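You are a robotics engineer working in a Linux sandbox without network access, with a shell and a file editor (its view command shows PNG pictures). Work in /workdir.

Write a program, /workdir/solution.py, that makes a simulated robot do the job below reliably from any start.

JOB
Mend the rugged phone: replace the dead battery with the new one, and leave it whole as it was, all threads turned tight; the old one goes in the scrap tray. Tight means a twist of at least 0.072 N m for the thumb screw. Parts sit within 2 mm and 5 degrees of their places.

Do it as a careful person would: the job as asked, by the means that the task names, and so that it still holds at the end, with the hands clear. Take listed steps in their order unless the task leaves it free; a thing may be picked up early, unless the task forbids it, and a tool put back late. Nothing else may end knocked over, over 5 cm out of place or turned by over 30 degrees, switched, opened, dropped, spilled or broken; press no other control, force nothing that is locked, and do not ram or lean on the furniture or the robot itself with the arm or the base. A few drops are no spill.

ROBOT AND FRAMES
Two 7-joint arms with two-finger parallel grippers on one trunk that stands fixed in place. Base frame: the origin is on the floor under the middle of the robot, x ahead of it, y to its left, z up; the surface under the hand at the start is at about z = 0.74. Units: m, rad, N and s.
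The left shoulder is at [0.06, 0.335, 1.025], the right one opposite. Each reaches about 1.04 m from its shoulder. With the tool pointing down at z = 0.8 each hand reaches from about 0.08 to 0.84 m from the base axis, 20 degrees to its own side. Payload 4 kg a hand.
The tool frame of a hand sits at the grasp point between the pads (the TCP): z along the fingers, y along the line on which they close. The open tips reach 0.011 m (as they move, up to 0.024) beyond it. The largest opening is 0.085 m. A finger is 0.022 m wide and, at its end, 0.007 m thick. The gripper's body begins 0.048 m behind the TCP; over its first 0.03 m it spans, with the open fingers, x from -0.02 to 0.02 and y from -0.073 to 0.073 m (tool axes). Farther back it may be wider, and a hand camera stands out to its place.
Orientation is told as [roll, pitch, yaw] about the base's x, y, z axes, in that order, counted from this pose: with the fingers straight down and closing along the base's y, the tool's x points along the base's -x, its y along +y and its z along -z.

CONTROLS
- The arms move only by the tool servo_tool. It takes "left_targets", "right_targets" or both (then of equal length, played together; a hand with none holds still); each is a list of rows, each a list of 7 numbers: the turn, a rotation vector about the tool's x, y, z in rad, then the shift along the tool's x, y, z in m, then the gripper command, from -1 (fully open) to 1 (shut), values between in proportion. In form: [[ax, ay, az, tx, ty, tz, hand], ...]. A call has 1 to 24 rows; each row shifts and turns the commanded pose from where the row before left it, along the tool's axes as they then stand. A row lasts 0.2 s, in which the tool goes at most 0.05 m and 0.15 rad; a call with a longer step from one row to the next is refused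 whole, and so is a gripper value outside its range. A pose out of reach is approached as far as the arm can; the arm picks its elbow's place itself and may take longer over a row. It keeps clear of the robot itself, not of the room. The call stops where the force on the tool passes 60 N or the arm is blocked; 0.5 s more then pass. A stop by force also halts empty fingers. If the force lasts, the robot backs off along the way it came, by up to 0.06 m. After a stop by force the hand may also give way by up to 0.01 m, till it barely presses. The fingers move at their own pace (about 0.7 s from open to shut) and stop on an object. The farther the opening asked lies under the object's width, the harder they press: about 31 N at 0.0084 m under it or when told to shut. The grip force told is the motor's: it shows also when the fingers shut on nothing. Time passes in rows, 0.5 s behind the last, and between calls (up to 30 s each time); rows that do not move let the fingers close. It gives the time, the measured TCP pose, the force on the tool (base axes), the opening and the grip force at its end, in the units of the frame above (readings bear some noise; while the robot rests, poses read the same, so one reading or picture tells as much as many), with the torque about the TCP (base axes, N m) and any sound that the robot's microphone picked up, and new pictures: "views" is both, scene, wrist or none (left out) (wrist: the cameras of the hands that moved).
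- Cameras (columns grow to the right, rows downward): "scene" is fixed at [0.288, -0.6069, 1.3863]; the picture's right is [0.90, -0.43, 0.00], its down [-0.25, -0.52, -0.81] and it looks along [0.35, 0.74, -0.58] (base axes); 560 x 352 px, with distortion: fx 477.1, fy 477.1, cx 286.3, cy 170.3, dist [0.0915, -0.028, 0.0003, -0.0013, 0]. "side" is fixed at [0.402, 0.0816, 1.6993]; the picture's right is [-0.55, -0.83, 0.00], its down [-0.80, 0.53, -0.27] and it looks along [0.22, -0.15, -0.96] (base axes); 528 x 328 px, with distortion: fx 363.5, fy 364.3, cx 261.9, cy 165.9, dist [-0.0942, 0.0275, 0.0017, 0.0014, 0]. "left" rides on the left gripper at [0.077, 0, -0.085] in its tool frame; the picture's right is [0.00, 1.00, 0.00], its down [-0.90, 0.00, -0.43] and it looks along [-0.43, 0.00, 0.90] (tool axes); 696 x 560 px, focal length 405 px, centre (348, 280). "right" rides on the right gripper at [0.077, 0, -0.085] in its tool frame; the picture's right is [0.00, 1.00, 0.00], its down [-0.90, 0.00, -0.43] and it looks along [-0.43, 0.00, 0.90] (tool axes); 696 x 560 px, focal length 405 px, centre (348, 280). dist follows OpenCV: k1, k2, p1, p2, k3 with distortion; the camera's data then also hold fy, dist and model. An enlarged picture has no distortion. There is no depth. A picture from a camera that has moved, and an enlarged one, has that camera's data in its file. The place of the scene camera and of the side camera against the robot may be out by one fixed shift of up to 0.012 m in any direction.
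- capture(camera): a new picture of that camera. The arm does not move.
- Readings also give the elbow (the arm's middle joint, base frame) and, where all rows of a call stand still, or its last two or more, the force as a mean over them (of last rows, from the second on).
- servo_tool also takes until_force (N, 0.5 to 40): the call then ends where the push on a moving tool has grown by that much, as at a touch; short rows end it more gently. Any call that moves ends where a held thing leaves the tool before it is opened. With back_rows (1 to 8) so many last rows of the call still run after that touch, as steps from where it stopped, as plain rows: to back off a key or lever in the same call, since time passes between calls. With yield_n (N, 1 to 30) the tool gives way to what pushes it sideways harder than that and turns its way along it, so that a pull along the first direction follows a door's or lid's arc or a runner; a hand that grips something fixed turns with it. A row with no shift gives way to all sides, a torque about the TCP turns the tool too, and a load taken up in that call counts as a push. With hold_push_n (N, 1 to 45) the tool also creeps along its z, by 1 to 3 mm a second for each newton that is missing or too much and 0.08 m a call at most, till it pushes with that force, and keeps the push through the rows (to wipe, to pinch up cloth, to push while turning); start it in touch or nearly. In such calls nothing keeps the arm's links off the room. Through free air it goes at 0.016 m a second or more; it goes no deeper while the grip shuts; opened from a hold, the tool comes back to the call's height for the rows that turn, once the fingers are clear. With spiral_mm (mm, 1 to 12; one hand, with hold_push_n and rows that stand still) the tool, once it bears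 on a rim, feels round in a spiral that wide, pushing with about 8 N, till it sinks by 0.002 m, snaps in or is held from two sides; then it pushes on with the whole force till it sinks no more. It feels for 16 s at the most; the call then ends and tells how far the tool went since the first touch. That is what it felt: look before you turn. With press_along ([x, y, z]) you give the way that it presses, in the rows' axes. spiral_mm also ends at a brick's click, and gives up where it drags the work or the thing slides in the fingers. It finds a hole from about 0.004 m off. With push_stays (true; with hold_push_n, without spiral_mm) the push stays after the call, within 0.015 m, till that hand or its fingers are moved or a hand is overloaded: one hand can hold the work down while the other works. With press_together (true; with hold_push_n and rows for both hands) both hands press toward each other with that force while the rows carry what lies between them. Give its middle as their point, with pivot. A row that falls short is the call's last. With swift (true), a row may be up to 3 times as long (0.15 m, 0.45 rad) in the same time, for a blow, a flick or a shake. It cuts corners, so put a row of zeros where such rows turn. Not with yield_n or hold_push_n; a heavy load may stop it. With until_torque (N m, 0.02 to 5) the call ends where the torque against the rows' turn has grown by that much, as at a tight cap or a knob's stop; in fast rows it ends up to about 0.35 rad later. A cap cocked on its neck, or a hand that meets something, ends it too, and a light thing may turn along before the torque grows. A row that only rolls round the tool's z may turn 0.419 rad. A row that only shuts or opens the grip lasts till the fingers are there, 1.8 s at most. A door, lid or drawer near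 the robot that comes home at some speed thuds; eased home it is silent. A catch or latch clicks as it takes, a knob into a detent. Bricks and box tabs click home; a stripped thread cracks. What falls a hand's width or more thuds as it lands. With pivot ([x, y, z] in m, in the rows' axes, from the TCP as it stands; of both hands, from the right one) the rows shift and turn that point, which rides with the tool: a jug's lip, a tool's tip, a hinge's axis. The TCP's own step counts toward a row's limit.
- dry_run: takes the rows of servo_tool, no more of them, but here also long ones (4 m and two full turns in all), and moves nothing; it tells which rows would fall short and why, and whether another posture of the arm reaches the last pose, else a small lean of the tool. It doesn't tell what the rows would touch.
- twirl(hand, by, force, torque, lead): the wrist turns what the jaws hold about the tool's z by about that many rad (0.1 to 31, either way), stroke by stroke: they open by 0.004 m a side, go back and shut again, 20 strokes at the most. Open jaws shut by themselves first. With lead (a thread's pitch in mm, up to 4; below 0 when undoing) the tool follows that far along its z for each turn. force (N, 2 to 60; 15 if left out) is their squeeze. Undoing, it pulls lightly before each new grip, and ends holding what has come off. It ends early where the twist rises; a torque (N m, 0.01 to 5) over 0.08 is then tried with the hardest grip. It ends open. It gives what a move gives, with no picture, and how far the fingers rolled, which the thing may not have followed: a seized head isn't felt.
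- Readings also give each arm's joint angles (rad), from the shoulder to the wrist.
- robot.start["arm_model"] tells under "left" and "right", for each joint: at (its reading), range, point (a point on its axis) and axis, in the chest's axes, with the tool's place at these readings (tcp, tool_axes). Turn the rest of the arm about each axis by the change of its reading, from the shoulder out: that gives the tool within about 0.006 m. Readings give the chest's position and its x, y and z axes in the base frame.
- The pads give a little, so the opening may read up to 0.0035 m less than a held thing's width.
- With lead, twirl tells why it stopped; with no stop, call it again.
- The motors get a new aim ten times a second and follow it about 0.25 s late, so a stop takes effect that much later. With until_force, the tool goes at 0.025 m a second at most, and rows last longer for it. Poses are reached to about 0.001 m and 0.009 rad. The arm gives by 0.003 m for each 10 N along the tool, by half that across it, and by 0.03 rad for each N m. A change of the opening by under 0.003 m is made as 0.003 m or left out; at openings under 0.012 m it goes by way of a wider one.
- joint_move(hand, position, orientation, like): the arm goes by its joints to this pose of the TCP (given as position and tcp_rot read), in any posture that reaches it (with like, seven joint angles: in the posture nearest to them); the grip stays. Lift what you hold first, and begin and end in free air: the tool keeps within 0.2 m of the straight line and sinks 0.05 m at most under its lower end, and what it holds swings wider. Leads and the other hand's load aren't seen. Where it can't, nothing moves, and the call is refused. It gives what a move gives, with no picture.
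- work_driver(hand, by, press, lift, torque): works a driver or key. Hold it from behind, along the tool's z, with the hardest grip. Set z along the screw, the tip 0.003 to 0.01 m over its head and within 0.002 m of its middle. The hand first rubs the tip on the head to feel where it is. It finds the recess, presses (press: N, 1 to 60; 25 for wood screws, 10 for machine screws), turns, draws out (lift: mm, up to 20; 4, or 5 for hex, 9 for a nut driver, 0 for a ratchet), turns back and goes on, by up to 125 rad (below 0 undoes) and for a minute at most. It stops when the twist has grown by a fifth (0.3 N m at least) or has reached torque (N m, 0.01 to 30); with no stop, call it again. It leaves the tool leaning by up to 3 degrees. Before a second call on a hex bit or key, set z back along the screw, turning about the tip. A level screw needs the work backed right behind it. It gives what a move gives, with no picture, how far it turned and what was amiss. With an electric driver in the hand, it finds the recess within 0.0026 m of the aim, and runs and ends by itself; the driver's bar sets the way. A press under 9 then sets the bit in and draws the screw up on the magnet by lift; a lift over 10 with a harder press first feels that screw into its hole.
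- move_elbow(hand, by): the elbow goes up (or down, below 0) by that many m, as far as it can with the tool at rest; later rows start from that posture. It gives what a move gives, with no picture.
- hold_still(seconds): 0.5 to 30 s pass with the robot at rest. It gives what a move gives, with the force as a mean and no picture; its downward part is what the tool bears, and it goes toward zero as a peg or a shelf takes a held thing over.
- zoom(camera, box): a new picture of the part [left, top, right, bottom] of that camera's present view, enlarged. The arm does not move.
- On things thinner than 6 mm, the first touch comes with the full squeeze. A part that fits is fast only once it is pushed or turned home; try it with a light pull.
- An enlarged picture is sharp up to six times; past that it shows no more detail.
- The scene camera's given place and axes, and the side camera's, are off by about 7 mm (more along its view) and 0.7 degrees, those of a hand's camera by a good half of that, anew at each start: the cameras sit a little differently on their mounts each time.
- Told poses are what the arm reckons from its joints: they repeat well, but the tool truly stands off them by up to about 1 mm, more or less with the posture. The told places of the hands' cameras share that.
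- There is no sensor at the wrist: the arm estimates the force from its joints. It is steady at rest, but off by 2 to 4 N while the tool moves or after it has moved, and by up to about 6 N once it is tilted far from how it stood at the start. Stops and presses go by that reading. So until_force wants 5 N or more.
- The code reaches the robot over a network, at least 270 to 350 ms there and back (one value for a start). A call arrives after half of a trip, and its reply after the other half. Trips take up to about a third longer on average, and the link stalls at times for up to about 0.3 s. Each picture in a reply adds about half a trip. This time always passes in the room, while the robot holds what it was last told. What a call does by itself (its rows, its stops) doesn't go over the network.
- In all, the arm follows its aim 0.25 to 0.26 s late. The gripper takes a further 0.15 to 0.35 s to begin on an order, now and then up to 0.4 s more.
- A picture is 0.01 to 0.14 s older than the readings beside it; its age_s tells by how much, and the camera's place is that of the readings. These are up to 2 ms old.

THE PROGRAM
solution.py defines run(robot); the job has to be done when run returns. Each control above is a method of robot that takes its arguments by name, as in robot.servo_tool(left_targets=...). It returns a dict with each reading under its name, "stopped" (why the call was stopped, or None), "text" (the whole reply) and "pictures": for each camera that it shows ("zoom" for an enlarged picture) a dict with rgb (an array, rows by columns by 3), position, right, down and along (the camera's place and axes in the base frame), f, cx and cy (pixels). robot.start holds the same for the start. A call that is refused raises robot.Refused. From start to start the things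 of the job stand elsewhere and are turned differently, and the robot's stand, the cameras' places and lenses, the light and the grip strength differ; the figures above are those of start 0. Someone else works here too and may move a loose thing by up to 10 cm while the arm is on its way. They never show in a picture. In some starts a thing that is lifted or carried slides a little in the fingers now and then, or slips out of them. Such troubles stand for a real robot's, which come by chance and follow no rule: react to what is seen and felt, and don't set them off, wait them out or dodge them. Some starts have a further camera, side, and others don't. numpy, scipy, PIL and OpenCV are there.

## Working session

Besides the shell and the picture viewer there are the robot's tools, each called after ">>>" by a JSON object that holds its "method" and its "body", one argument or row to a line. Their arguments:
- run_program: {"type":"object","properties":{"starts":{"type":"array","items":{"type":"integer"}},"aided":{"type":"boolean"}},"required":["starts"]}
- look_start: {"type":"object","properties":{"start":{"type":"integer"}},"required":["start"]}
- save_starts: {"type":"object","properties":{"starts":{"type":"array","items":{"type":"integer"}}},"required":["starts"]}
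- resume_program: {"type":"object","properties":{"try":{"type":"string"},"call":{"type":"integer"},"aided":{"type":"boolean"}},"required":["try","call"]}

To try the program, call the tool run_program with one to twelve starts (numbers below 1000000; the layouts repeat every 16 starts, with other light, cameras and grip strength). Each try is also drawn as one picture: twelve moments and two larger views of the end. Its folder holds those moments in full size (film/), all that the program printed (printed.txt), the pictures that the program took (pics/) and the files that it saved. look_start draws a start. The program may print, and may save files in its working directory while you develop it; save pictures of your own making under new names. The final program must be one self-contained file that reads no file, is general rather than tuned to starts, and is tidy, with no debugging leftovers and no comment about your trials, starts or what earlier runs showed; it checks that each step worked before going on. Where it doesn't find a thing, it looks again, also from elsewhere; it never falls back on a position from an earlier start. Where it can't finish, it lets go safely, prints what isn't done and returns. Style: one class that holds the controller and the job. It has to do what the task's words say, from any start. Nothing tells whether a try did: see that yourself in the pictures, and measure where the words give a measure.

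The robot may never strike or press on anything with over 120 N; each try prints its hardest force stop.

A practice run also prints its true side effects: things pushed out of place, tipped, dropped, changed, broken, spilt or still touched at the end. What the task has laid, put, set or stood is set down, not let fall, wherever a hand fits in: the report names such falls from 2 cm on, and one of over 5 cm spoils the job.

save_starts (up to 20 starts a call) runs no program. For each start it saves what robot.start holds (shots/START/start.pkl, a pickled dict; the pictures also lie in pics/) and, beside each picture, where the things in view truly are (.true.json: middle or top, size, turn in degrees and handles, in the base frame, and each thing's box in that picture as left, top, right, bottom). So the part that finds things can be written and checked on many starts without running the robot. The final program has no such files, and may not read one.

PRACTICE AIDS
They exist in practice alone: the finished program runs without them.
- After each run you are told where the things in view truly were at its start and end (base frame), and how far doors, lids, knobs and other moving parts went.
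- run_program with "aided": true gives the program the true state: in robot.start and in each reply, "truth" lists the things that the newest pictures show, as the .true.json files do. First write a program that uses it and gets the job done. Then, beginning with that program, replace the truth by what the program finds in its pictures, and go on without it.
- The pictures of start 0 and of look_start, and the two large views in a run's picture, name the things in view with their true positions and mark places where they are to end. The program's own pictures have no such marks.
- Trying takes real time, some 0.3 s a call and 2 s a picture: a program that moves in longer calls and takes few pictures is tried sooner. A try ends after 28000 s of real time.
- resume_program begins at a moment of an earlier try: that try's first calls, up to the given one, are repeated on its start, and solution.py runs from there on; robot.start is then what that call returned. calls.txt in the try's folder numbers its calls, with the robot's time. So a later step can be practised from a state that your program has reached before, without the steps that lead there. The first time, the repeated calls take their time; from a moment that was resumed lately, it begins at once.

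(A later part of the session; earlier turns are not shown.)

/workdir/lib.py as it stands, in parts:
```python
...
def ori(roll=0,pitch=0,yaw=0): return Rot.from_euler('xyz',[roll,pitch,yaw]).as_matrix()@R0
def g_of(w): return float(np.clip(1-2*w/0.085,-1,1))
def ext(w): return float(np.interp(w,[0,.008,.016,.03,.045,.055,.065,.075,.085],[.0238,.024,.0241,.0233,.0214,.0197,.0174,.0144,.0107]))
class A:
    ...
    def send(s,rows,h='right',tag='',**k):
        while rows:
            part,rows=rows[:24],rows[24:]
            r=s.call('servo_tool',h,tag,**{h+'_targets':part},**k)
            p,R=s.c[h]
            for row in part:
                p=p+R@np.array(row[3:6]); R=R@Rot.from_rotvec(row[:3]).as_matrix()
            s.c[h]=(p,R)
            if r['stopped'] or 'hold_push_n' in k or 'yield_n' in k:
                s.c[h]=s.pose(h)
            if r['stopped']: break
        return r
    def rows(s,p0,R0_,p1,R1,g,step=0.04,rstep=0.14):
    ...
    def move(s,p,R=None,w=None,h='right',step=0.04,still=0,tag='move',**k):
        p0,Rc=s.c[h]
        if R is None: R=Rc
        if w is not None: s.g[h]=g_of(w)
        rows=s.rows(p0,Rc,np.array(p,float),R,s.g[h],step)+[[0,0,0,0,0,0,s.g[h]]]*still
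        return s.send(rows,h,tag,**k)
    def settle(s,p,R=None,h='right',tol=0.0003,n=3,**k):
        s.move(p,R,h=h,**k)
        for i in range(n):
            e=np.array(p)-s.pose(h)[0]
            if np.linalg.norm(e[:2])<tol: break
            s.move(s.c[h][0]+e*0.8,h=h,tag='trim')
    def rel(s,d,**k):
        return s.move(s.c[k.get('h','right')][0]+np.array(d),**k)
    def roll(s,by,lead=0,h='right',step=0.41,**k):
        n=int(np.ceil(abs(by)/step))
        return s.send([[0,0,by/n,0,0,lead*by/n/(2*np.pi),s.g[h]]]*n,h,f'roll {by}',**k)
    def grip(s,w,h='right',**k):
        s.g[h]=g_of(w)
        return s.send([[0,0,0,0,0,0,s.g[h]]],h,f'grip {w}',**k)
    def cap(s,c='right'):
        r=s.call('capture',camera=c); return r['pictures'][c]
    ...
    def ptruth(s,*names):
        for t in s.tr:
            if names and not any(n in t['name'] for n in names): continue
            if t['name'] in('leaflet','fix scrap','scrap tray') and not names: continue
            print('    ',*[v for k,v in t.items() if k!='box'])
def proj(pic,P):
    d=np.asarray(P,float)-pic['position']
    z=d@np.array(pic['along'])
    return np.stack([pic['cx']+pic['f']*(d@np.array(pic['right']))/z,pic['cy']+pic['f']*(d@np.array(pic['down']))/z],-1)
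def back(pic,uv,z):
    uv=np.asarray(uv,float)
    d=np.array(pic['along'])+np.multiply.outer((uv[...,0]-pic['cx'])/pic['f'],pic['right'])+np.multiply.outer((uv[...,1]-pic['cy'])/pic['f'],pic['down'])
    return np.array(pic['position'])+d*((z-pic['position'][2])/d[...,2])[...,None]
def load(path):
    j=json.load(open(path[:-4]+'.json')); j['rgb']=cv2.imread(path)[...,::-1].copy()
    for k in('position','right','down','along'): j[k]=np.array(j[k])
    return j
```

```bash
ls /workdir/runs;  cat /workdir/runs/009_start0/printed.txt | grep -v "grip\|roll"
```

```text
002_start0
003_start0
004_start0
005_start0
006_start0
007_start0
008_start0
009_start0
[1] move t=121.1 p=[0.6097, -0.0203, 0.8011] r=[-0.002, 0.0, -3.14] F=[-1.0, -0.4, -0.6] T=[0.0, -0.3, 0.05] w=0.0259 gf=0.1  
[4] move t=128.0 p=[0.6089, -0.0202, 0.8014] r=[0.002, -0.003, 0.0] F=[3.4, 0.7, -4.8] T=[-0.02, -0.34, 0.16] w=0.0151 gf=16.2  
     thumb screw [0.609, -0.02, 0.778] [0.016, 0.016, 0.018] -105.0 0 [0.769, 0.787]
     thumb screw [0.727, -0.02, 0.775] [0.016, 0.016, 0.018] -90.0 0 [0.766, 0.784]
     rugged phone [0.677, -0.02, 0.762] [0.078, 0.166, 0.02] -90.0 0 [0.752, 0.772]
[6] move t=129.6 p=[0.6089, -0.0202, 0.8014] r=[0.002, -0.003, 0.0] F=[2.1, -0.2, -0.3] T=[-0.04, -0.29, 0.16] w=0.0151 gf=16.0  
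[11] move t=140.6 p=[0.6097, -0.0206, 0.8038] r=[0.003, -0.004, 0.002] F=[-2.7, -1.8, -1.0] T=[0.4, -0.66, -0.12] w=0.0149 gf=16.3  
     thumb screw [0.61, -0.02, 0.782] [0.016, 0.016, 0.018] 75.0 0 [0.773, 0.791]
     thumb screw [0.727, -0.02, 0.775] [0.016, 0.016, 0.018] -90.0 0 [0.766, 0.784]
     rugged phone [0.677, -0.02, 0.762] [0.078, 0.166, 0.02] -90.0 0 [0.752, 0.771]
[13] move t=142.1 p=[0.6097, -0.0207, 0.834] r=[0.003, -0.002, 0.002] F=[-1.0, -0.6, -0.7] T=[0.11, -0.32, 0.07] w=0.0149 gf=16.3  
     new battery [0.683, -0.166, 0.747] [0.045, 0.054, 0.007] -86.0 0 [0.744, 0.751]
     back cover [0.668, -0.02, 0.769] [0.058, 0.134, 0.011] -90.0 0 [0.764, 0.775]
     thumb screw [0.61, -0.02, 0.812] [0.016, 0.016, 0.018] 75.0 0 [0.803, 0.821]
     thumb screw [0.727, -0.02, 0.775] [0.016, 0.016, 0.018] -90.0 0 [0.766, 0.784]
     rugged phone [0.677, -0.02, 0.762] [0.078, 0.166, 0.02] -90.0 0 [0.752, 0.771]
```

```bash
cd /workdir; ls runs/009_start0/pics; cat > mont.py <<'E'
import cv2,numpy as np,sys
fs=sys.argv[1:]
a=[cv2.imread(f) for f in fs]
a=[x[::-1,::-1] if x.shape[0]==560 else cv2.copyMakeBorder(x,0,560-x.shape[0],0,696-x.shape[1],0) for x in a]
if len(a)>1 and len(a)%2: a.append(a[0]*0)
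cv2.imwrite('/workdir/v.png',a[0] if len(a)==1 else np.vstack([np.hstack(a[i:i+2]) for i in range(0,len(a),2)]))
E
python3 mont.py $(ls runs/009_start0/pics/*right.png | tail -2)
```

```text
096_right.json
096_right.png
104_right.json
104_right.png
107_right.json
107_right.png
```

View /workdir/v.png

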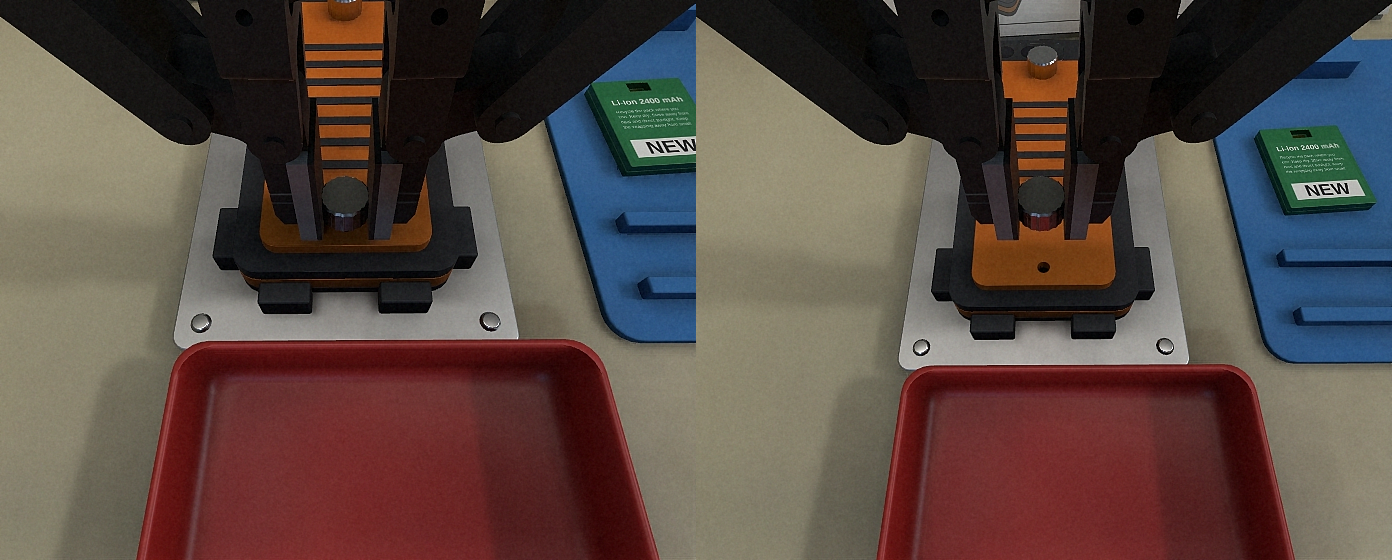

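```bash
cd /workdir; cat > tri.py <<'E'
from lib import *
def tri(obs):
    A=np.zeros((3,3));b=np.zeros(3)
    for pic,uv in obs:
        d=back(pic,uv,0.0)-pic['position']; d/=np.linalg.norm(d)
        M=np.eye(3)-np.outer(d,d); A+=M; b+=M@pic['position']
    P=np.linalg.solve(A,b)
    return P,[np.round(proj(p,P)-uv,1) for p,uv in obs]
E
python3 - <<'E'
from tri import *
P={i:load(f'runs/003_start0/pics/00{i}_right.png') for i in (2,4,7,9)}
f=lambda u,v:(695-u,559-v)
print(tri([(P[2],f(500.5,503)),(P[4],f(1176-696,517.5)),(P[9],f(1016-696,715-560))]))
print(tri([(P[2],f(559.5,502)),(P[4],f(1227-696,517.5)),(P[9],f(1084-696,714.5-560))]))
print('screws',back(P[7],f(346,957-560),0.784),back(P[7],f(345.5,712-560),0.784),back(P[9],f(727-696,750-560),0.784))
for uv in [(965,968),(1143,968),(959,1044),(1153,1044)]: print(back(P[9],f(uv[0]-696,uv[1]-560),0.75))
for uv in [(962,699),(1310,699),(922,1107)]: print(back(P[9],f(uv[0]-696,uv[1]-560),0.744))
for uv in [(989,814),(1072,811),(1085,908),(991,913)]: print(back(P[9],f(uv[0]-696,uv[1]-560),0.751))
E
```

```text
(array([ 0.7731, -0.1546,  0.7534]), [array([ 0.2, -1.2]), array([ 0.5, -0.4]), array([-1. ,  1.8])])
(array([ 0.7725, -0.1943,  0.7547]), [array([ 0.4, -1.9]), array([ 0.4, -0.1]), array([-1.3,  2.2])])
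screws [ 0.6093 -0.0194  0.784 ] [ 0.7242 -0.0191  0.784 ] [ 0.7227 -0.024   0.784 ]
[ 0.6306 -0.1355  0.75  ]
[ 0.6306 -0.2134  0.75  ]
[ 0.6009 -0.1355  0.75  ]
[ 0.6009 -0.2143  0.75  ]
[ 0.7935 -0.1191  0.744 ]
[ 0.7932 -0.3368  0.744 ]
[ 0.5786 -0.1217  0.744 ]
[ 0.7072 -0.1417  0.751 ]
[ 0.709  -0.1848  0.751 ]
[ 0.6573 -0.1892  0.751 ]
[ 0.6549 -0.1456  0.751 ]
```

```bash
cd /workdir; tail -3 runs/009_start0/calls.txt; cat > solution.py <<'E'
import sys; sys.path.insert(0,'/workdir')
from lib import *
def unscrew(a,p):
    a.move([p[0],p[1],0.84],ori(),w=0.026)
    a.settle([p[0],p[1],0.7995],n=1)
    for i in range(6):
        a.roll(6.0-0.4*(i==0))
        a.grip(0.010)
        a.roll(-6.0+0.4*(i==5),lead=0.0007)
        if i<5: a.grip(0.026)
    a.rel([0,0,0.04],step=0.01)
def run(robot):
    a=A(robot,g=g_of(0.010))
    a.move([0.777,-0.1525,0.84],ori())
    a.cap()
    a.settle([0.777,-0.1525,0.792],n=1)
    a.cap()
    a.send([[0,0,0,0,0,0,a.g['right']]]*3,hold_push_n=8,spiral_mm=4)
    a.cap(); a.ptruth('screw')
    a.grip(0.026)
    a.rel([0,0,0.06]); a.cap(); a.ptruth('screw')
E
```

```text
81 140.9 s capture
82 142.1 s servo_tool
83 142.5 s capture
```

>>> {"method": "resume_program", "body": {
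  "try": "runs/009_start0",
  "call": 82,
  "aided": true
}}

```text
start 0: the program ran to its end; ended at 157 s after 10 calls; force stops 0; side effects: none; picture: runs/010_start0/film.png
truly, at the start (base frame, m): new battery middle [0.683, -0.166, 0.747], turned -86.0 degrees; back cover middle [0.669, -0.02, 0.769], turned -90.0 degrees; thumb screw middle [0.61, -0.02, 0.775], turned -90.0 degrees; thumb screw middle [0.728, -0.02, 0.775], turned -90.0 degrees; fix scrap top [0.516, -0.033, 0.744], turned -90.0 degrees; scrap tray middle [0.516, -0.033, 0.755], turned -90.0 degrees; rugged phone middle [0.678, -0.02, 0.762], turned -90.0 degrees
truly, at the end (base frame, m): new battery middle [0.683, -0.166, 0.747], turned -86.0 degrees; back cover middle [0.668, -0.02, 0.769], turned -90.0 degrees; thumb screw middle [0.77, -0.106, 0.746], turned 43.0 degrees; thumb screw middle [0.727, -0.02, 0.775], turned -90.0 degrees; fix scrap top [0.516, -0.033, 0.744], turned -90.0 degrees; rugged phone middle [0.677, -0.02, 0.762], turned -90.0 degrees; leaflet middle [0.902, -0.044, 0.873], turned -86.0 degrees; scrap tray middle [0.516, -0.033, 0.755], turned -90.0 degrees
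[1] move t=144.7 p=[0.7597, -0.1404, 0.8387] r=[-0.004, -0.002, -0.004] F=[-1.1, 0.0, -0.1] T=[-0.06, -0.09, 0.01] w=0.0149 gf=16.8  ['right hand out of reach, approached as far as the arm can: row 6 (row 6: joint 4 at its end (1 is at the shoulder); short by 0.02 m and 0.0 rad)']
[3] move t=146.5 p=[0.7603, -0.1411, 0.7916] r=[-0.004, 0.0, -0.005] F=[-2.2, -0.3, -0.5] T=[0.11, -0.51, 0.14] w=0.0149 gf=16.3  
[4] trim t=147.7 p=[0.7714, -0.1499, 0.7905] r=[-0.003, -0.011, -0.003] F=[-1.2, -2.0, 0.2] T=[0.36, -0.29, 0.22] w=0.0149 gf=16.3  
[6] servo_tool t=152.7 p=[0.762, -0.1145, 0.7704] r=[0.007, -0.004, 0.014] F=[-0.7, -0.4, 0.8] T=[0.15, -0.15, 0.12] w=0.0163 gf=16.8 stopped in row 3 (right hand): it sank and bears again, or is held from two ['right hand out of reach, approached as far as the arm can: row 3 (row 3: joint 3, 4, 5 at its end (1 is at the shoulder); short by 0.0 m and 0.0 rad)', 'the right tool went since the first touch: [-0.0074, 0.0202, -0.011]']
     thumb screw [0.763, -0.112, 0.751] [0.016, 0.016, 0.018] 76.0 39 [0.739, 0.764]
     thumb screw [0.727, -0.02, 0.775] [0.016, 0.016, 0.018] -90.0 0 [0.766, 0.784]
[8] grip 0.026 t=154.7 p=[0.7625, -0.1128, 0.771] r=[0.009, -0.005, 0.016] F=[-2.9, 1.7, -0.7] T=[0.28, -0.49, -0.08] w=0.0264 gf=0.0  
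[9] move t=156.1 p=[0.7609, -0.1157, 0.8103] r=[0.008, -0.012, 0.014] F=[-1.5, -0.8, -1.2] T=[0.08, -0.41, -0.15] w=0.0264 gf=0.1  ['right hand out of reach, approached as far as the arm can: row 2 (row 2: joint 4 at its end (1 is at the shoulder); short by 0.02 m and 0.0 rad)']
     thumb screw [0.77, -0.106, 0.746] [0.016, 0.016, 0.018] 43.0 57 [0.733, 0.759]
     thumb screw [0.727, -0.02, 0.775] [0.016, 0.016, 0.018] -90.0 0 [0.766, 0.784]
```

```bash
cd /workdir; python3 mont.py $(ls runs/010_start0/pics/*right.png | tail -4)
```

```text
(no output)
```

View /workdir/v.png

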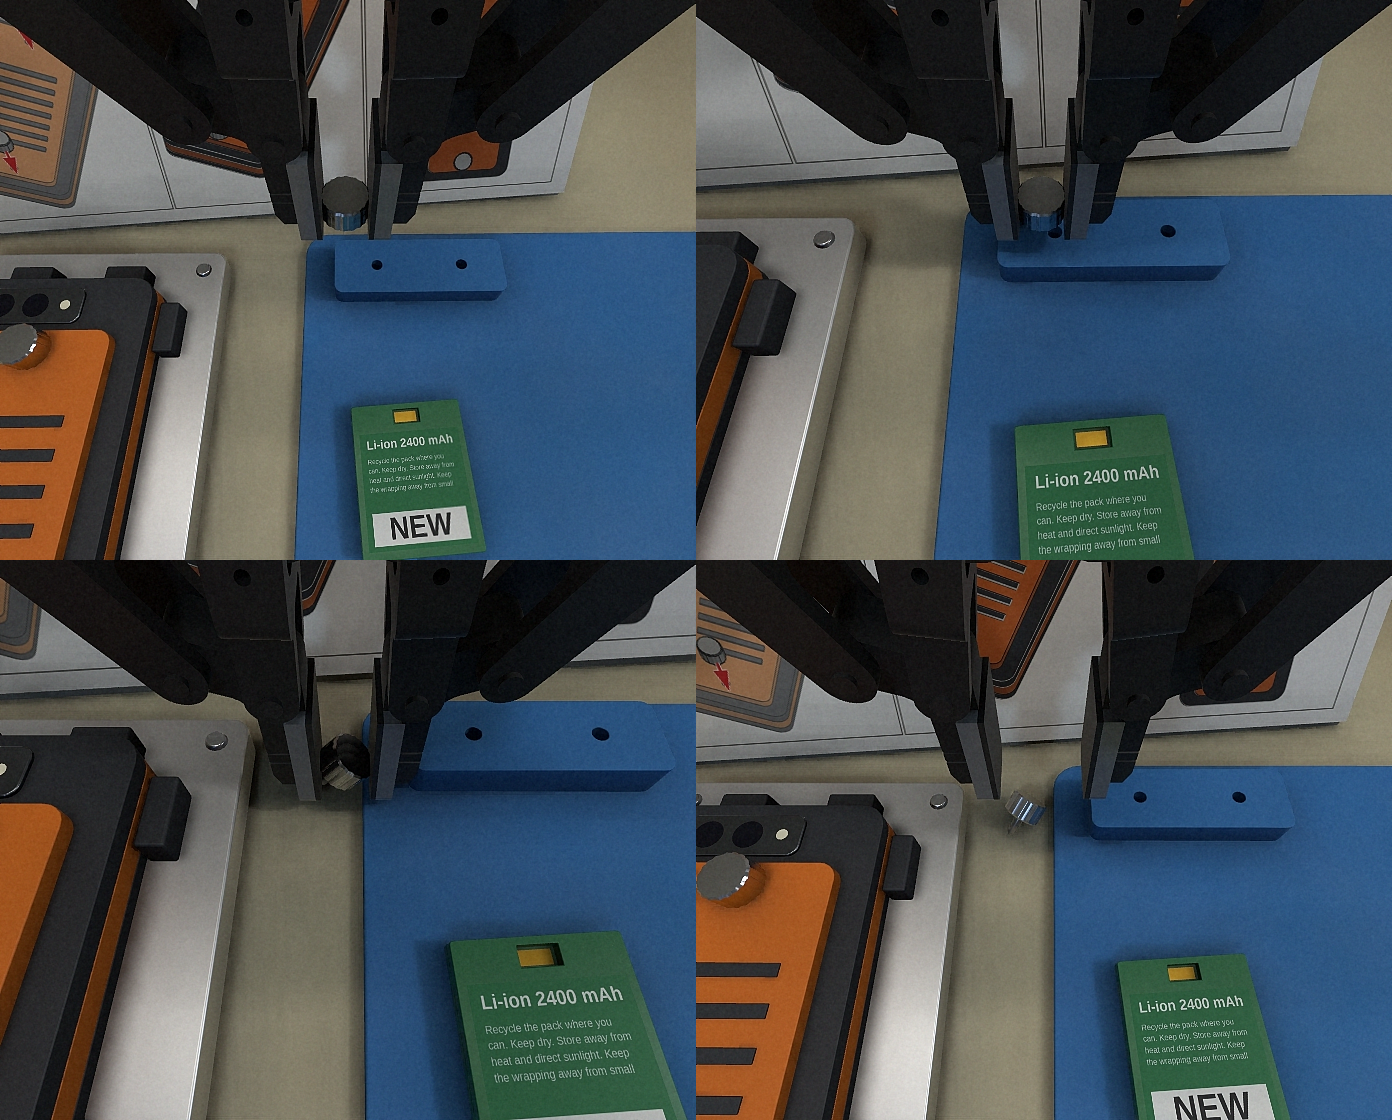

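```bash
cd /workdir; cat >> lib.py <<'E'
SH=np.array([0.06,-0.335,1.025])
def lean_ori(yaw,lean): return ori(0,-lean,yaw)
def tcp_for(P,yaw,lean,w):
    "P: point on the grip line, level with the lowest corner of the finger tips"
    R=lean_ori(yaw,lean)
    tip=np.array(P,float)+[0,0,0.011*abs(np.sin(lean))]
    return tip-R[:,2]*ext(w)-np.array([np.cos(yaw),np.sin(yaw),0])*0.003*np.tan(lean),R
def reach(p,R): return np.linalg.norm(p-R[:,2]*0.3095-SH)
def swing(a,centre,by,rise=0,step=0.15,pre=(),h='right',**k):
    n=int(np.ceil(abs(by)/step)); p,R=a.c[h]; rows=list(pre); Z=Rot.from_rotvec([0,0,by/n]).as_matrix()
    c=np.array([centre[0],centre[1],0])
    for i in range(n):
        p1=c+Z@(p-c)+[0,0,rise/n]
        rows.append([*map(float,R.T@[0,0,by/n]),*map(float,R.T@(p1-p)),a.g[h]]); p,R=p1,Z@R
    return a.send(rows,h,f'swing {by:.2f}',**k)
E
cat > solution.py <<'E'
import sys; sys.path.insert(0,'/workdir')
from lib import *
def run(robot):
    a=A(robot,g=g_of(0.010))
    a.move([0.62,-0.28,0.83],ori())
    a.move([0.62,-0.28,0.778])
    a.grip(0.03)
    a.rel([0,0,0.06]); a.cap()
    S=np.array([0.7275,-0.02,0.775]); L=0.3; y0=0.44
    for ph in (-1.2,-1.1,0,1.1,1.2): print(ph,reach(*tcp_for(S,y0+ph,L,0.016)))
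    p,R=tcp_for(S,y0-1.1,L,0.016)
    a.move(p+[0,0,0.04],R,w=0.03)
    a.settle(p,n=1); a.cap()
    for i in range(17):
        a.g['right']=g_of(0.010)
        swing(a,S,2.2,rise=0.00025,pre=[[0,0,0,0,0,0,a.g['right']]],step=0.15 if i<3 else 0.25,swift=i>=3)
        if i in(0,3,16): a.cap(); a.ptruth('screw','phone'); print(a.last['right_joint angles'])
        if i==16: break
        a.g['right']=g_of(0.03)
        swing(a,S,-2.2,step=0.3,pre=[[0,0,0,0,0,0,a.g['right']]],swift=True)
    a.rel([0,0,0.003]); a.cap(); a.ptruth()
E
```

```text
(no output)
```

>>> {"method": "resume_program", "body": {
  "try": "runs/009_start0",
  "call": 82,
  "aided": true
}}

```text
start 0: the program ran to its end; ended at 309 s after 47 calls; force stops 0; side effects: none; picture: runs/011_start0/film.png
truly, at the start (base frame, m): new battery middle [0.683, -0.166, 0.747], turned -86.0 degrees; back cover middle [0.669, -0.02, 0.769], turned -90.0 degrees; thumb screw middle [0.61, -0.02, 0.775], turned -90.0 degrees; thumb screw middle [0.728, -0.02, 0.775], turned -90.0 degrees; fix scrap top [0.516, -0.033, 0.744], turned -90.0 degrees; scrap tray middle [0.516, -0.033, 0.755], turned -90.0 degrees; rugged phone middle [0.678, -0.02, 0.762], turned -90.0 degrees
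truly, at the end (base frame, m): new battery middle [0.683, -0.166, 0.747], turned -86.0 degrees; back cover middle [0.669, -0.021, 0.769], turned -90.0 degrees; thumb screw middle [0.619, -0.286, 0.752], turned 0.0 degrees; thumb screw middle [0.727, -0.021, 0.777], turned 95.0 degrees; fix scrap top [0.516, -0.033, 0.744], turned -90.0 degrees; rugged phone middle [0.677, -0.021, 0.762], turned -90.0 degrees; leaflet middle [0.902, -0.044, 0.873], turned -86.0 degrees; scrap tray middle [0.516, -0.033, 0.755], turned -90.0 degrees
-0.33, -1.184] F=[-2.8, -2.1, -0.4] T=[0.23, -0.39, 0.09] w=0.0305 gf=0.0  ['right hand out of reach, approached as far as the arm can: row 9 (row 9: joint 4 at its end (1 is at the shoulder); short by 0.003 m and 0.105 rad)']
[38] swing 2.20 t=280.6 p=[0.7105, -0.0406, 0.803] r=[-0.023, -0.358, 0.937] F=[-0.8, 0.2, -0.9] T=[0.02, -0.31, 0.06] w=0.0103 gf=0.1  ['right hand out of reach, approached as far as the arm can: row 10 (row 10: joint 7 at its end (1 is at the shoulder); short by 0.002 m and 0.105 rad)']
[39] swing -2.20 t=284.7 p=[0.7143, -0.0118, 0.8043] r=[0.044, -0.33, -1.215] F=[-1.7, -1.7, 2.7] T=[0.31, -0.39, 0.27] w=0.0305 gf=1.0  ['right hand out of reach, approached as far as the arm can: row 9 (row 9: joint 4 at its end (1 is at the shoulder); short by 0.003 m and 0.07 rad)']
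[40] swing 2.20 t=289.0 p=[0.7101, -0.0427, 0.8024] r=[-0.026, -0.361, 0.944] F=[0.0, 0.1, -1.2] T=[0.06, -0.16, 0.11] w=0.0103 gf=0.0  ['right hand out of reach, approached as far as the arm can: row 10 (row 10: joint 7 at its end (1 is at the shoulder); short by 0.001 m and 0.07 rad)']
[41] swing -2.20 t=293.6 p=[0.7137, -0.0123, 0.8045] r=[0.051, -0.328, -1.248] F=[-3.0, 0.1, 2.7] T=[0.18, -0.75, 0.27] w=0.0307 gf=1.2  
[42] swing 2.20 t=298.2 p=[0.7084, -0.044, 0.8018] r=[-0.026, -0.365, 0.951] F=[-0.7, -0.5, -0.9] T=[0.15, -0.28, 0.08] w=0.0096 gf=0.1  
[43] swing -2.20 t=302.3 p=[0.7125, -0.0125, 0.8063] r=[0.056, -0.321, -1.281] F=[1.6, 2.0, 3.2] T=[0.09, -0.37, 0.13] w=0.0305 gf=2.6  
[44] swing 2.20 t=306.6 p=[0.7088, -0.0433, 0.8019] r=[-0.028, -0.37, 0.951] F=[-0.8, 0.2, -0.1] T=[0.07, -0.28, 0.03] w=0.0101 gf=0.1  
     thumb screw [0.619, -0.286, 0.752] [0.016, 0.016, 0.018] 0.0 90 [0.742, 0.761]
     thumb screw [0.727, -0.021, 0.777] [0.016, 0.016, 0.018] 95.0 0 [0.768, 0.786]
     rugged phone [0.677, -0.021, 0.762] [0.078, 0.166, 0.02] -90.0 0 [0.752, 0.771]
[-0.133, 1.457, -1.536, 1.148, 1.506, 1.22, 3.065]
[46] move t=308.2 p=[0.7092, -0.0439, 0.8048] r=[-0.03, -0.37, 0.949] F=[-2.2, 1.2, 1.2] T=[-0.05, -0.51, 0.01] w=0.0101 gf=0.1  
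     new battery [0.683, -0.166, 0.747] [0.045, 0.054, 0.007] -86.0 0 [0.744, 0.751]
     back cover [0.669, -0.021, 0.769] [0.058, 0.134, 0.011] -90.0 0 [0.764, 0.775]
     thumb screw [0.619, -0.286, 0.752] [0.016, 0.016, 0.018] 0.0 90 [0.742, 0.761]
     thumb screw [0.727, -0.021, 0.777] [0.016, 0.016, 0.018] 95.0 0 [0.768, 0.786]
     rugged phone [0.677, -0.021, 0.762] [0.078, 0.166, 0.02] -90.0 0 [0.752, 0.771]
```

```bash
cd /workdir; head -32 runs/011_start0/printed.txt; python3 mont.py $(ls runs/011_start0/pics/*right.png | sed -n '1p;2p;3p;6p')
```

```text
[1] move t=144.4 p=[0.6184, -0.2793, 0.83] r=[0.002, 0.007, -0.002] F=[-1.0, 1.0, -0.1] T=[-0.06, -0.15, 0.01] w=0.0149 gf=16.8  
[2] move t=145.7 p=[0.6188, -0.2788, 0.7794] r=[-0.005, 0.002, -0.004] F=[-0.8, -0.7, 0.3] T=[0.15, -0.23, 0.06] w=0.0149 gf=16.9  
[3] grip 0.03 t=147.1 p=[0.6185, -0.2791, 0.779] r=[-0.005, 0.003, -0.004] F=[-0.5, -0.8, 0.2] T=[0.1, -0.24, 0.12] w=0.0305 gf=0.1  
[4] move t=148.3 p=[0.6189, -0.2792, 0.8391] r=[-0.003, 0.002, -0.005] F=[-1.3, -0.5, -1.5] T=[0.07, -0.29, 0.09] w=0.0305 gf=0.0  
-1.2 0.7118687871898239
-1.1 0.7023878343687557
0 0.6426201808647095
1.1 0.7022155416698189
1.2 0.7116910000957741
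[6] move t=151.5 p=[0.7206, -0.0144, 0.8401] r=[-0.007, -0.299, -0.661] F=[-3.2, -1.8, 2.1] T=[0.39, -0.4, 0.24] w=0.0305 gf=0.2  
[7] move t=152.8 p=[0.7204, -0.0146, 0.8011] r=[-0.005, -0.3, -0.661] F=[-2.2, -1.7, 0.9] T=[0.31, -0.3, 0.34] w=0.0305 gf=0.0  
[8] trim t=153.9 p=[0.7212, -0.015, 0.8006] r=[-0.005, -0.299, -0.66] F=[-2.8, -1.7, 1.4] T=[0.41, -0.39, 0.22] w=0.0305 gf=0.0  
[10] swing 2.20 t=158.8 p=[0.7222, -0.0255, 0.8014] r=[0.001, -0.295, 0.857] F=[-0.8, -0.6, -0.7] T=[0.21, -0.29, 0.02] w=0.0151 gf=16.8  ['right hand out of reach, approached as far as the arm can: row 12 (row 12: joint 7 at its end (1 is at the shoulder); short by 0.001 m and 0.087 rad)']
     thumb screw [0.619, -0.286, 0.752] [0.016, 0.016, 0.018] 0.0 90 [0.742, 0.761]
     thumb screw [0.728, -0.019, 0.775] [0.016, 0.016, 0.018] -2.0 0 [0.766, 0.784]
     rugged phone [0.678, -0.02, 0.762] [0.078, 0.166, 0.02] -90.0 0 [0.752, 0.771]
[-0.009, 1.501, -1.639, 0.942, 1.576, 1.374, 3.061]
[12] swing -2.20 t=163.9 p=[0.722, -0.015, 0.801] r=[0.002, -0.3, -1.054] F=[-1.8, -1.5, 0.4] T=[0.17, -0.24, 0.13] w=0.03 gf=0.0  ['right hand out of reach, approached as far as the arm can: row 9 (row 9: joint 4 at its end (1 is at the shoulder); short by 0.003 m and 0.244 rad)']
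[13] swing 2.20 t=168.7 p=[0.7223, -0.0261, 0.8019] r=[-0.009, -0.307, 0.87] F=[4.8, 4.9, 0.1] T=[0.17, -0.27, 0.02] w=0.0156 gf=16.1  ['right hand out of reach, approached as far as the arm can: row 15 (row 15: joint 7 at its end (1 is at the shoulder); short by 0.001 m and 0.122 rad)']
[14] swing -2.20 t=174.2 p=[0.7217, -0.0163, 0.8008] r=[0.007, -0.3, -1.082] F=[-2.2, -0.2, 0.1] T=[0.08, -0.46, 0.2] w=0.0305 gf=0.0  ['right hand out of reach, approached as far as the arm can: row 9 (row 9: joint 4 at its end (1 is at the shoulder); short by 0.003 m and 0.244 rad)']
[15] swing 2.20 t=178.7 p=[0.7224, -0.0261, 0.8017] r=[-0.009, -0.315, 0.875] F=[4.7, 5.0, 0.0] T=[0.19, -0.41, 0.04] w=0.0151 gf=16.7  ['right hand out of reach, approached as far as the arm can: row 15 (row 15: joint 7 at its end (1 is at the shoulder); short by 0.001 m and 0.105 rad)']
[16] swing -2.20 t=183.7 p=[0.7203, -0.0174, 0.8009] r=[0.016, -0.305, -1.12] F=[-2.0, -1.1, 1.1] T=[0.12, -0.38, 0.2] w=0.0305 gf=0.0  ['right hand out of reach, approached as far as the arm can: row 9 (row 9: joint 4 at its end (1 is at the shoulder); short by 0.003 m and 0.209 rad)']
[17] swing 2.20 t=188.2 p=[0.7222, -0.0266, 0.8028] r=[-0.012, -0.328, 0.888] F=[9.3, 7.7, 1.8] T=[0.07, -0.29, -0.08] w=0.0151 gf=15.8  ['right hand out of reach, approached as far as the arm can: row 10 (row 10: joint 7 at its end (1 is at the shoulder); short by 0.002 m and 0.192 rad)']
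     thumb screw [0.619, -0.286, 0.752] [0.016, 0.016, 0.018] 0.0 90 [0.742, 0.761]
     thumb screw [0.727, -0.021, 0.777] [0.016, 0.016, 0.018] -25.0 1 [0.768, 0.786]
     rugged phone [0.677, -0.021, 0.763] [0.078, 0.166, 0.02] -90.0 1 [0.752, 0.773]
[-0.038, 1.503, -1.639, 1.0, 1.587, 1.339, 3.061]
[19] swing -2.20 t=193.7 p=[0.7198, -0.0187, 0.8016] r=[0.019, -0.304, -1.152] F=[-1.2, -1.4, 1.5] T=[0.1, -0.28, 0.16] w=0.0305 gf=0.1  ['right hand out of reach, approached as far as the arm can: row 9 (row 9: joint 4 at its end (1 is at the shoulder); short by 0.002 m and 0.175 rad)']
[20] swing 2.20 t=198.0 p=[0.7214, -0.0272, 0.803] r=[-0.016, -0.326, 0.889] F=[10.2, 8.1, 1.5] T=[-0.04, -0.28, -0.08] w=0.0151 gf=15.9  ['right hand out of reach, approached as far as the arm can: row 10 (row 10: joint 7 at its end (1 is at the shoulder); short by 0.001 m and 0.175 rad)']
[21] swing -2.20 t=202.5 p=[0.7183, -0.0193, 0.8012] r=[0.026, -0.302, -1.18] F=[-2.4, 0.0, 1.1] T=[0.18, -0.41, 0.08] w=0.0305 gf=0.0  ['right hand out of reach, approached as far as the arm can: row 9 (row 9: joint 4 at its end (1 is at the shoulder); short by 0.002 m and 0.14 rad)']
[22] swing 2.20 t=207.2 p=[0.7205, -0.0285, 0.8043] r=[-0.019, -0.335, 0.899] F=[7.5, 9.7, 0.3] T=[-0.04, -0.74, -0.01] w=0.0151 gf=15.8  ['right hand out of reach, approached as far as the arm can: row 10 (row 10: joint 7 at its end (1 is at the shoulder); short by 0.001 m and 0.14 rad)']
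[23] swing -2.20 t=212.2 p=[0.7179, -0.0195, 0.8023] r=[0.028, -0.298, -1.206] F=[-0.6, 0.2, 1.4] T=[0.07, -0.43, 0.19] w=0.0307 gf=1.2  ['right hand out of reach, approached as far as the arm can: row 9 (row 9: joint 4 at its end (1 is at the shoulder); short by 0.002 m and 0.105 rad)']
```

View /workdir/v.png

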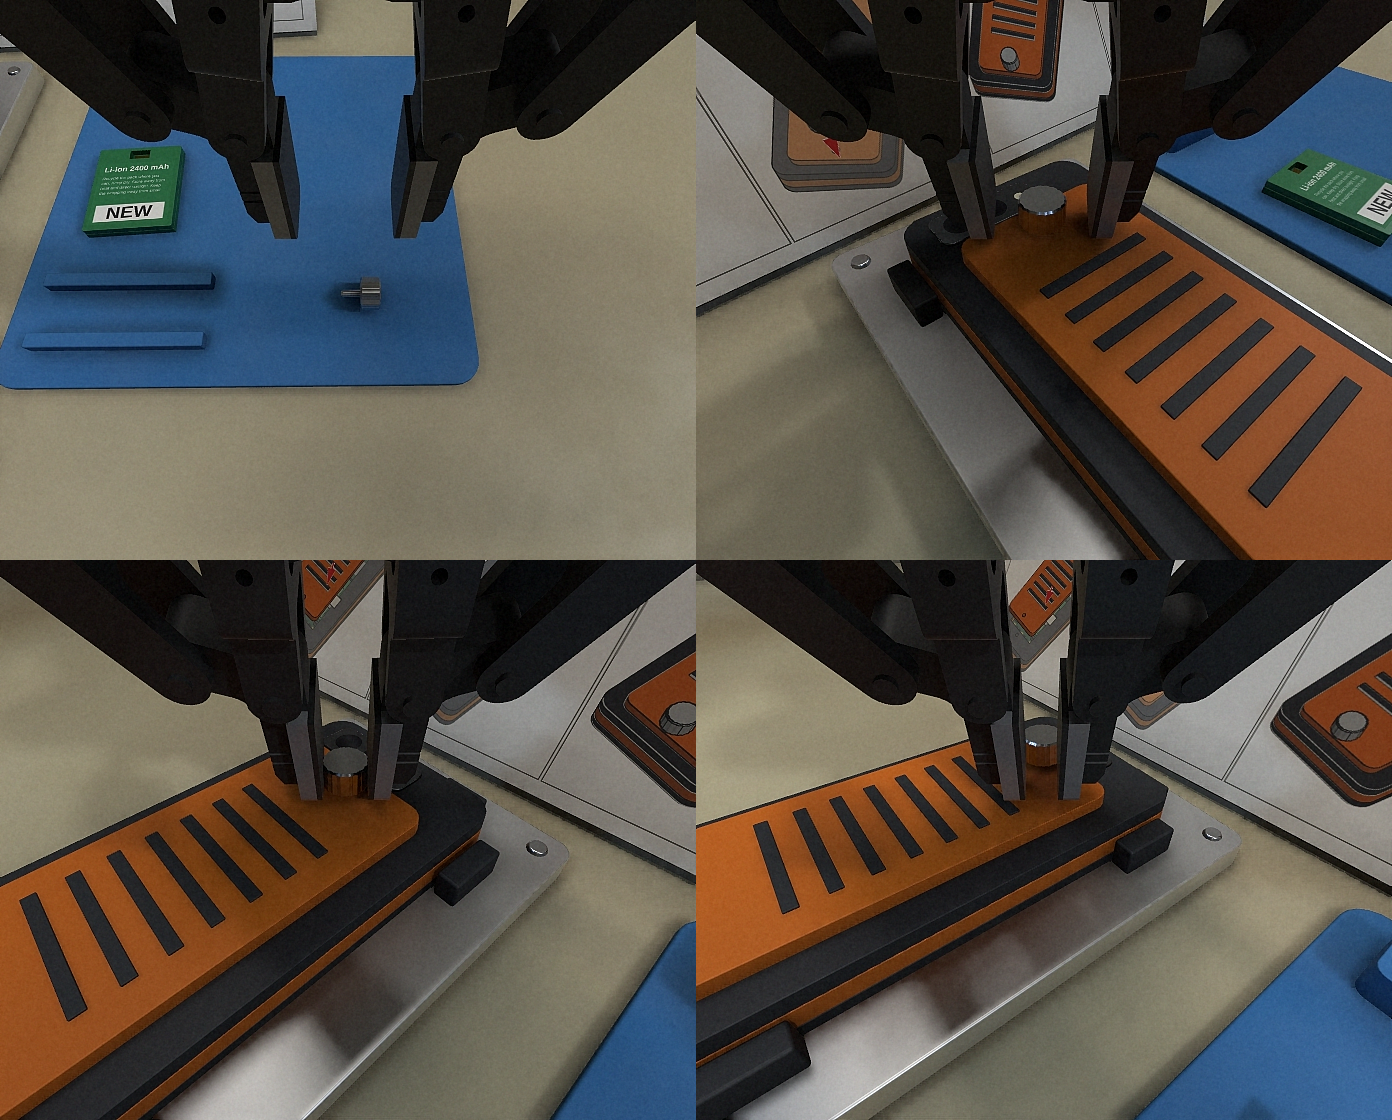

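```bash
cd /workdir; python3 - <<'E'
s=open('lib.py').read()
s=s.replace("if r['stopped'] or 'hold_push_n'","if r['stopped'] or 'out of reach' in r['text'] or 'hold_push_n'")
s=s.replace('''    tip=np.array(P,float)+[0,0,0.011*abs(np.sin(lean))]''','''    tip=np.array(P,float)+[0,0,0.011*abs(np.sin(lean))]''')
s+='''
def yawto(a,p,yaw0,lean0,yaw1,lean1,w=None,h='right'):
    if w is not None: a.g[h]=g_of(w)
    p0,R=a.c[h]; n=max(1,int(np.ceil(max(abs(yaw1-yaw0)/0.35,abs(lean1-lean0)/0.1,np.linalg.norm(np.array(p)-p0)/0.05)))); rows=[]; q=p0
    for i in range(1,n+1):
        t=i/n; R1=lean_ori(yaw0+(yaw1-yaw0)*t,lean0+(lean1-lean0)*t); q1=p0+(np.array(p)-p0)*t
        rows.append([*map(float,Rot.from_matrix(R.T@R1).as_rotvec()),*map(float,R.T@(q1-q)),a.g[h]]); q,R=q1,R1
    return a.send(rows,h,'yawto',swift=True)
'''
open('lib.py','w').write(s)
E
cat > solution.py <<'E'
import sys; sys.path.insert(0,'/workdir')
from lib import *
def run(robot):
    a=A(robot,g=g_of(0.010))
    a.move([0.62,-0.28,0.83],ori())
    a.move([0.62,-0.28,0.778])
    a.grip(0.03)
    a.rel([0,0,0.06])
    S=np.array([0.7275,-0.02,0.775]); L=-0.3; y0=0.44-np.pi
    p,R=tcp_for(S,y0-1.1,L,0.016)
    yawto(a,p+[0,0,0.04],0,0,y0-1.1,L,w=0.028)
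    a.settle(p,n=1); a.cap()
    for i in range(17):
        a.g['right']=g_of(0.010)
        swing(a,S,2.2,rise=0.00025,pre=[[0,0,0,0,0,0,a.g['right']]],step=0.148 if i<3 else 0.25,swift=i>=3)
        if i in(0,3,16): a.cap(); a.ptruth('screw','phone'); print(a.last['right_joint angles'])
        if i==16: break
        a.g['right']=g_of(0.028)
        swing(a,S,-2.2,step=0.3,pre=[[0,0,0,0,0,0,a.g['right']]],swift=True)
    a.rel([0,0,0.003]); a.cap(); a.ptruth()
E
```

```text
(no output)
```

>>> {"method": "resume_program", "body": {
  "try": "runs/009_start0",
  "call": 82,
  "aided": true
}}

```text
start 0: the program ran to its end; ended at 289 s after 46 calls; force stops 0; side effects: none; picture: runs/012_start0/film.png
truly, at the start (base frame, m): new battery middle [0.683, -0.166, 0.747], turned -86.0 degrees; back cover middle [0.669, -0.02, 0.769], turned -90.0 degrees; thumb screw middle [0.61, -0.02, 0.775], turned -90.0 degrees; thumb screw middle [0.728, -0.02, 0.775], turned -90.0 degrees; fix scrap top [0.516, -0.033, 0.744], turned -90.0 degrees; scrap tray middle [0.516, -0.033, 0.755], turned -90.0 degrees; rugged phone middle [0.678, -0.02, 0.762], turned -90.0 degrees
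truly, at the end (base frame, m): new battery middle [0.683, -0.166, 0.747], turned -86.0 degrees; back cover middle [0.669, -0.02, 0.769], turned -90.0 degrees; thumb screw middle [0.619, -0.286, 0.752], turned 0.0 degrees; thumb screw middle [0.728, -0.02, 0.778], turned 137.0 degrees; fix scrap top [0.516, -0.033, 0.744], turned -90.0 degrees; rugged phone middle [0.679, -0.02, 0.762], turned -90.0 degrees; leaflet middle [0.902, -0.044, 0.873], turned -86.0 degrees; scrap tray middle [0.516, -0.033, 0.755], turned -90.0 degrees
0.1] T=[-0.11, -0.22, 0.18] w=0.0151 gf=17.6  
[34] swing -2.20 t=251.8 p=[0.723, -0.0161, 0.806] r=[0.009, 0.307, 2.478] F=[-0.9, -1.6, -0.2] T=[0.04, -0.12, 0.15] w=0.0283 gf=0.0  
[35] swing 2.20 t=255.7 p=[0.7284, -0.028, 0.8074] r=[-0.002, 0.293, -1.602] F=[-2.4, 2.5, -1.0] T=[-0.18, -0.21, -0.06] w=0.0151 gf=16.1  
[36] swing -2.20 t=259.2 p=[0.7234, -0.0153, 0.8075] r=[0.009, 0.311, 2.482] F=[-2.5, -1.0, 0.1] T=[0.2, -0.44, 0.2] w=0.0283 gf=0.1  
[37] swing 2.20 t=263.0 p=[0.7283, -0.0272, 0.808] r=[-0.003, 0.295, -1.604] F=[-3.2, 1.4, 0.2] T=[-0.04, -0.15, 0.03] w=0.0151 gf=17.1  
[38] swing -2.20 t=266.6 p=[0.7232, -0.0147, 0.8072] r=[0.007, 0.309, 2.485] F=[-1.7, -0.3, 0.6] T=[0.02, -0.36, 0.09] w=0.0283 gf=0.0  
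[39] swing 2.20 t=270.5 p=[0.7284, -0.0268, 0.8084] r=[-0.002, 0.298, -1.597] F=[-1.4, 2.6, -0.6] T=[0.03, -0.09, 0.01] w=0.0156 gf=15.5  
[40] swing -2.20 t=274.3 p=[0.7235, -0.0152, 0.8078] r=[0.007, 0.307, 2.484] F=[-1.8, -2.8, 0.9] T=[0.39, -0.29, 0.06] w=0.0283 gf=0.0  
[41] swing 2.20 t=277.1 p=[0.7232, -0.0184, 0.8116] r=[0.009, 0.304, 3.021] F=[-2.1, -1.1, 1.3] T=[0.02, -0.39, 0.08] w=0.0103 gf=0.0 stopped in row 4 (right hand): the held thing left the tool; the commanded  
[42] swing -2.20 t=281.0 p=[0.7241, -0.0169, 0.8116] r=[0.003, 0.302, 2.129] F=[-2.4, -1.2, 0.8] T=[0.18, -0.42, 0.2] w=0.0283 gf=0.1  ['right hand out of reach, approached as far as the arm can: row 5 (row 5: joint 4 at its end (1 is at the shoulder); short by 0.003 m and 0.209 rad)']
[43] swing 2.20 t=285.9 p=[0.7268, -0.0241, 0.8117] r=[0.002, 0.296, -1.956] F=[-1.0, -0.5, 3.0] T=[-0.22, -0.34, 0.03] w=0.0103 gf=1.1  
     thumb screw [0.619, -0.286, 0.752] [0.016, 0.016, 0.018] 0.0 90 [0.742, 0.761]
     thumb screw [0.729, -0.02, 0.778] [0.016, 0.016, 0.018] 136.0 0 [0.769, 0.787]
     rugged phone [0.679, -0.02, 0.762] [0.078, 0.166, 0.02] -90.0 0 [0.752, 0.771]
[0.113, 1.201, -0.735, 0.805, 0.527, 1.072, 0.616]
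[45] move t=288.3 p=[0.7268, -0.0242, 0.815] r=[0.001, 0.298, -1.955] F=[-1.0, 1.5, -0.1] T=[-0.17, -0.35, -0.09] w=0.0103 gf=0.1  
     new battery [0.683, -0.166, 0.747] [0.045, 0.054, 0.007] -86.0 0 [0.744, 0.751]
     back cover [0.669, -0.02, 0.769] [0.058, 0.134, 0.011] -90.0 0 [0.764, 0.775]
     thumb screw [0.619, -0.286, 0.752] [0.016, 0.016, 0.018] 0.0 90 [0.742, 0.761]
     thumb screw [0.728, -0.02, 0.778] [0.016, 0.016, 0.018] 137.0 0 [0.769, 0.787]
     rugged phone [0.679, -0.02, 0.762] [0.078, 0.166, 0.02] -90.0 0 [0.752, 0.771]
```

```bash
cd /workdir; sed -n 5,28p runs/012_start0/printed.txt; python3 mont.py $(ls runs/012_start0/pics/*right.png | sed -n '1p;2p;4p;5p')
```

```text
[5] yawto t=152.8 p=[0.7207, -0.0143, 0.8407] r=[0.003, 0.3, 2.48] F=[-2.0, -1.5, 0.8] T=[0.28, -0.34, 0.35] w=0.0271 gf=0.0  
[6] move t=154.1 p=[0.7204, -0.0148, 0.8011] r=[0.005, 0.3, 2.48] F=[-2.0, -1.6, 1.3] T=[0.22, -0.3, 0.15] w=0.0271 gf=0.0  
[7] trim t=155.2 p=[0.7206, -0.0147, 0.8015] r=[0.003, 0.3, 2.48] F=[-2.1, -1.5, 1.3] T=[0.21, -0.31, 0.15] w=0.0271 gf=0.0  
[9] swing 2.20 t=160.3 p=[0.7272, -0.0273, 0.8016] r=[0.0, 0.298, -1.602] F=[0.3, -1.0, 0.4] T=[-0.03, -0.29, 0.05] w=0.0151 gf=15.8  
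     thumb screw [0.619, -0.286, 0.752] [0.016, 0.016, 0.018] 0.0 90 [0.742, 0.761]
     thumb screw [0.727, -0.019, 0.775] [0.016, 0.016, 0.018] 37.0 0 [0.766, 0.784]
     rugged phone [0.677, -0.02, 0.762] [0.078, 0.166, 0.02] -90.0 0 [0.752, 0.771]
[0.335, 1.203, 0.105, 0.623, -0.401, 1.243, 1.354]
[11] swing -2.20 t=164.7 p=[0.7214, -0.0155, 0.8011] r=[0.004, 0.3, 2.476] F=[-1.7, -2.1, 0.1] T=[0.32, -0.31, 0.09] w=0.0281 gf=0.2  
[12] swing 2.20 t=169.3 p=[0.7277, -0.0274, 0.8014] r=[-0.003, 0.293, -1.602] F=[-1.9, -0.1, -0.2] T=[0.04, -0.03, 0.08] w=0.0151 gf=16.3  
[13] swing -2.20 t=173.4 p=[0.722, -0.0156, 0.8021] r=[0.007, 0.306, 2.484] F=[-0.9, -0.4, -0.2] T=[0.17, -0.19, 0.03] w=0.0283 gf=0.1  
[14] swing 2.20 t=178.0 p=[0.7276, -0.027, 0.8024] r=[0.002, 0.292, -1.604] F=[-1.4, 0.2, -0.4] T=[0.15, -0.01, 0.14] w=0.0151 gf=17.5  
[15] swing -2.20 t=182.9 p=[0.7236, -0.0145, 0.8032] r=[0.005, 0.304, 2.484] F=[-1.7, -1.7, 0.1] T=[0.28, -0.28, 0.25] w=0.0283 gf=0.0  
[16] swing 2.20 t=186.7 p=[0.7283, -0.0272, 0.803] r=[-0.002, 0.295, -1.601] F=[-2.1, 0.1, -1.3] T=[0.05, -0.28, -0.11] w=0.0156 gf=16.4  
     thumb screw [0.619, -0.286, 0.752] [0.016, 0.016, 0.018] 0.0 90 [0.742, 0.761]
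     thumb screw [0.729, -0.02, 0.776] [0.016, 0.016, 0.018] 52.0 0 [0.767, 0.785]
     rugged phone [0.679, -0.02, 0.762] [0.078, 0.166, 0.02] -90.0 0 [0.752, 0.772]
[0.138, 1.3, -0.787, 0.578, 0.501, 1.271, 1.059]
[18] swing -2.20 t=191.0 p=[0.7228, -0.0145, 0.8031] r=[0.007, 0.307, 2.486] F=[-1.6, -1.1, -0.4] T=[0.09, -0.41, 0.24] w=0.0283 gf=0.1  
[19] swing 2.20 t=194.6 p=[0.7285, -0.0272, 0.8031] r=[-0.005, 0.297, -1.607] F=[-1.9, -0.2, -0.6] T=[-0.17, -0.18, 0.24] w=0.0156 gf=16.0  
[20] swing -2.20 t=198.3 p=[0.723, -0.0148, 0.8028] r=[0.01, 0.304, 2.484] F=[-2.3, -0.7, 0.5] T=[0.0, -0.33, 0.15] w=0.0283 gf=0.1  
[21] swing 2.20 t=202.1 p=[0.7285, -0.0271, 0.8041] r=[-0.005, 0.296, -1.604] F=[-3.9, -0.3, 1.2] T=[-0.02, -0.26, 0.06] w=0.0156 gf=16.0  
[22] swing -2.20 t=205.9 p=[0.7227, -0.0147, 0.8041] r=[0.011, 0.305, 2.482] F=[-2.5, -0.9, -1.1] T=[0.16, -0.39, 0.16] w=0.0283 gf=0.1  
[23] swing 2.20 t=209.7 p=[0.7282, -0.0272, 0.8043] r=[-0.001, 0.292, -1.606] F=[0.5, -0.3, 0.0] T=[-0.11, 0.26, 0.31] w=0.0151 gf=16.8  
```

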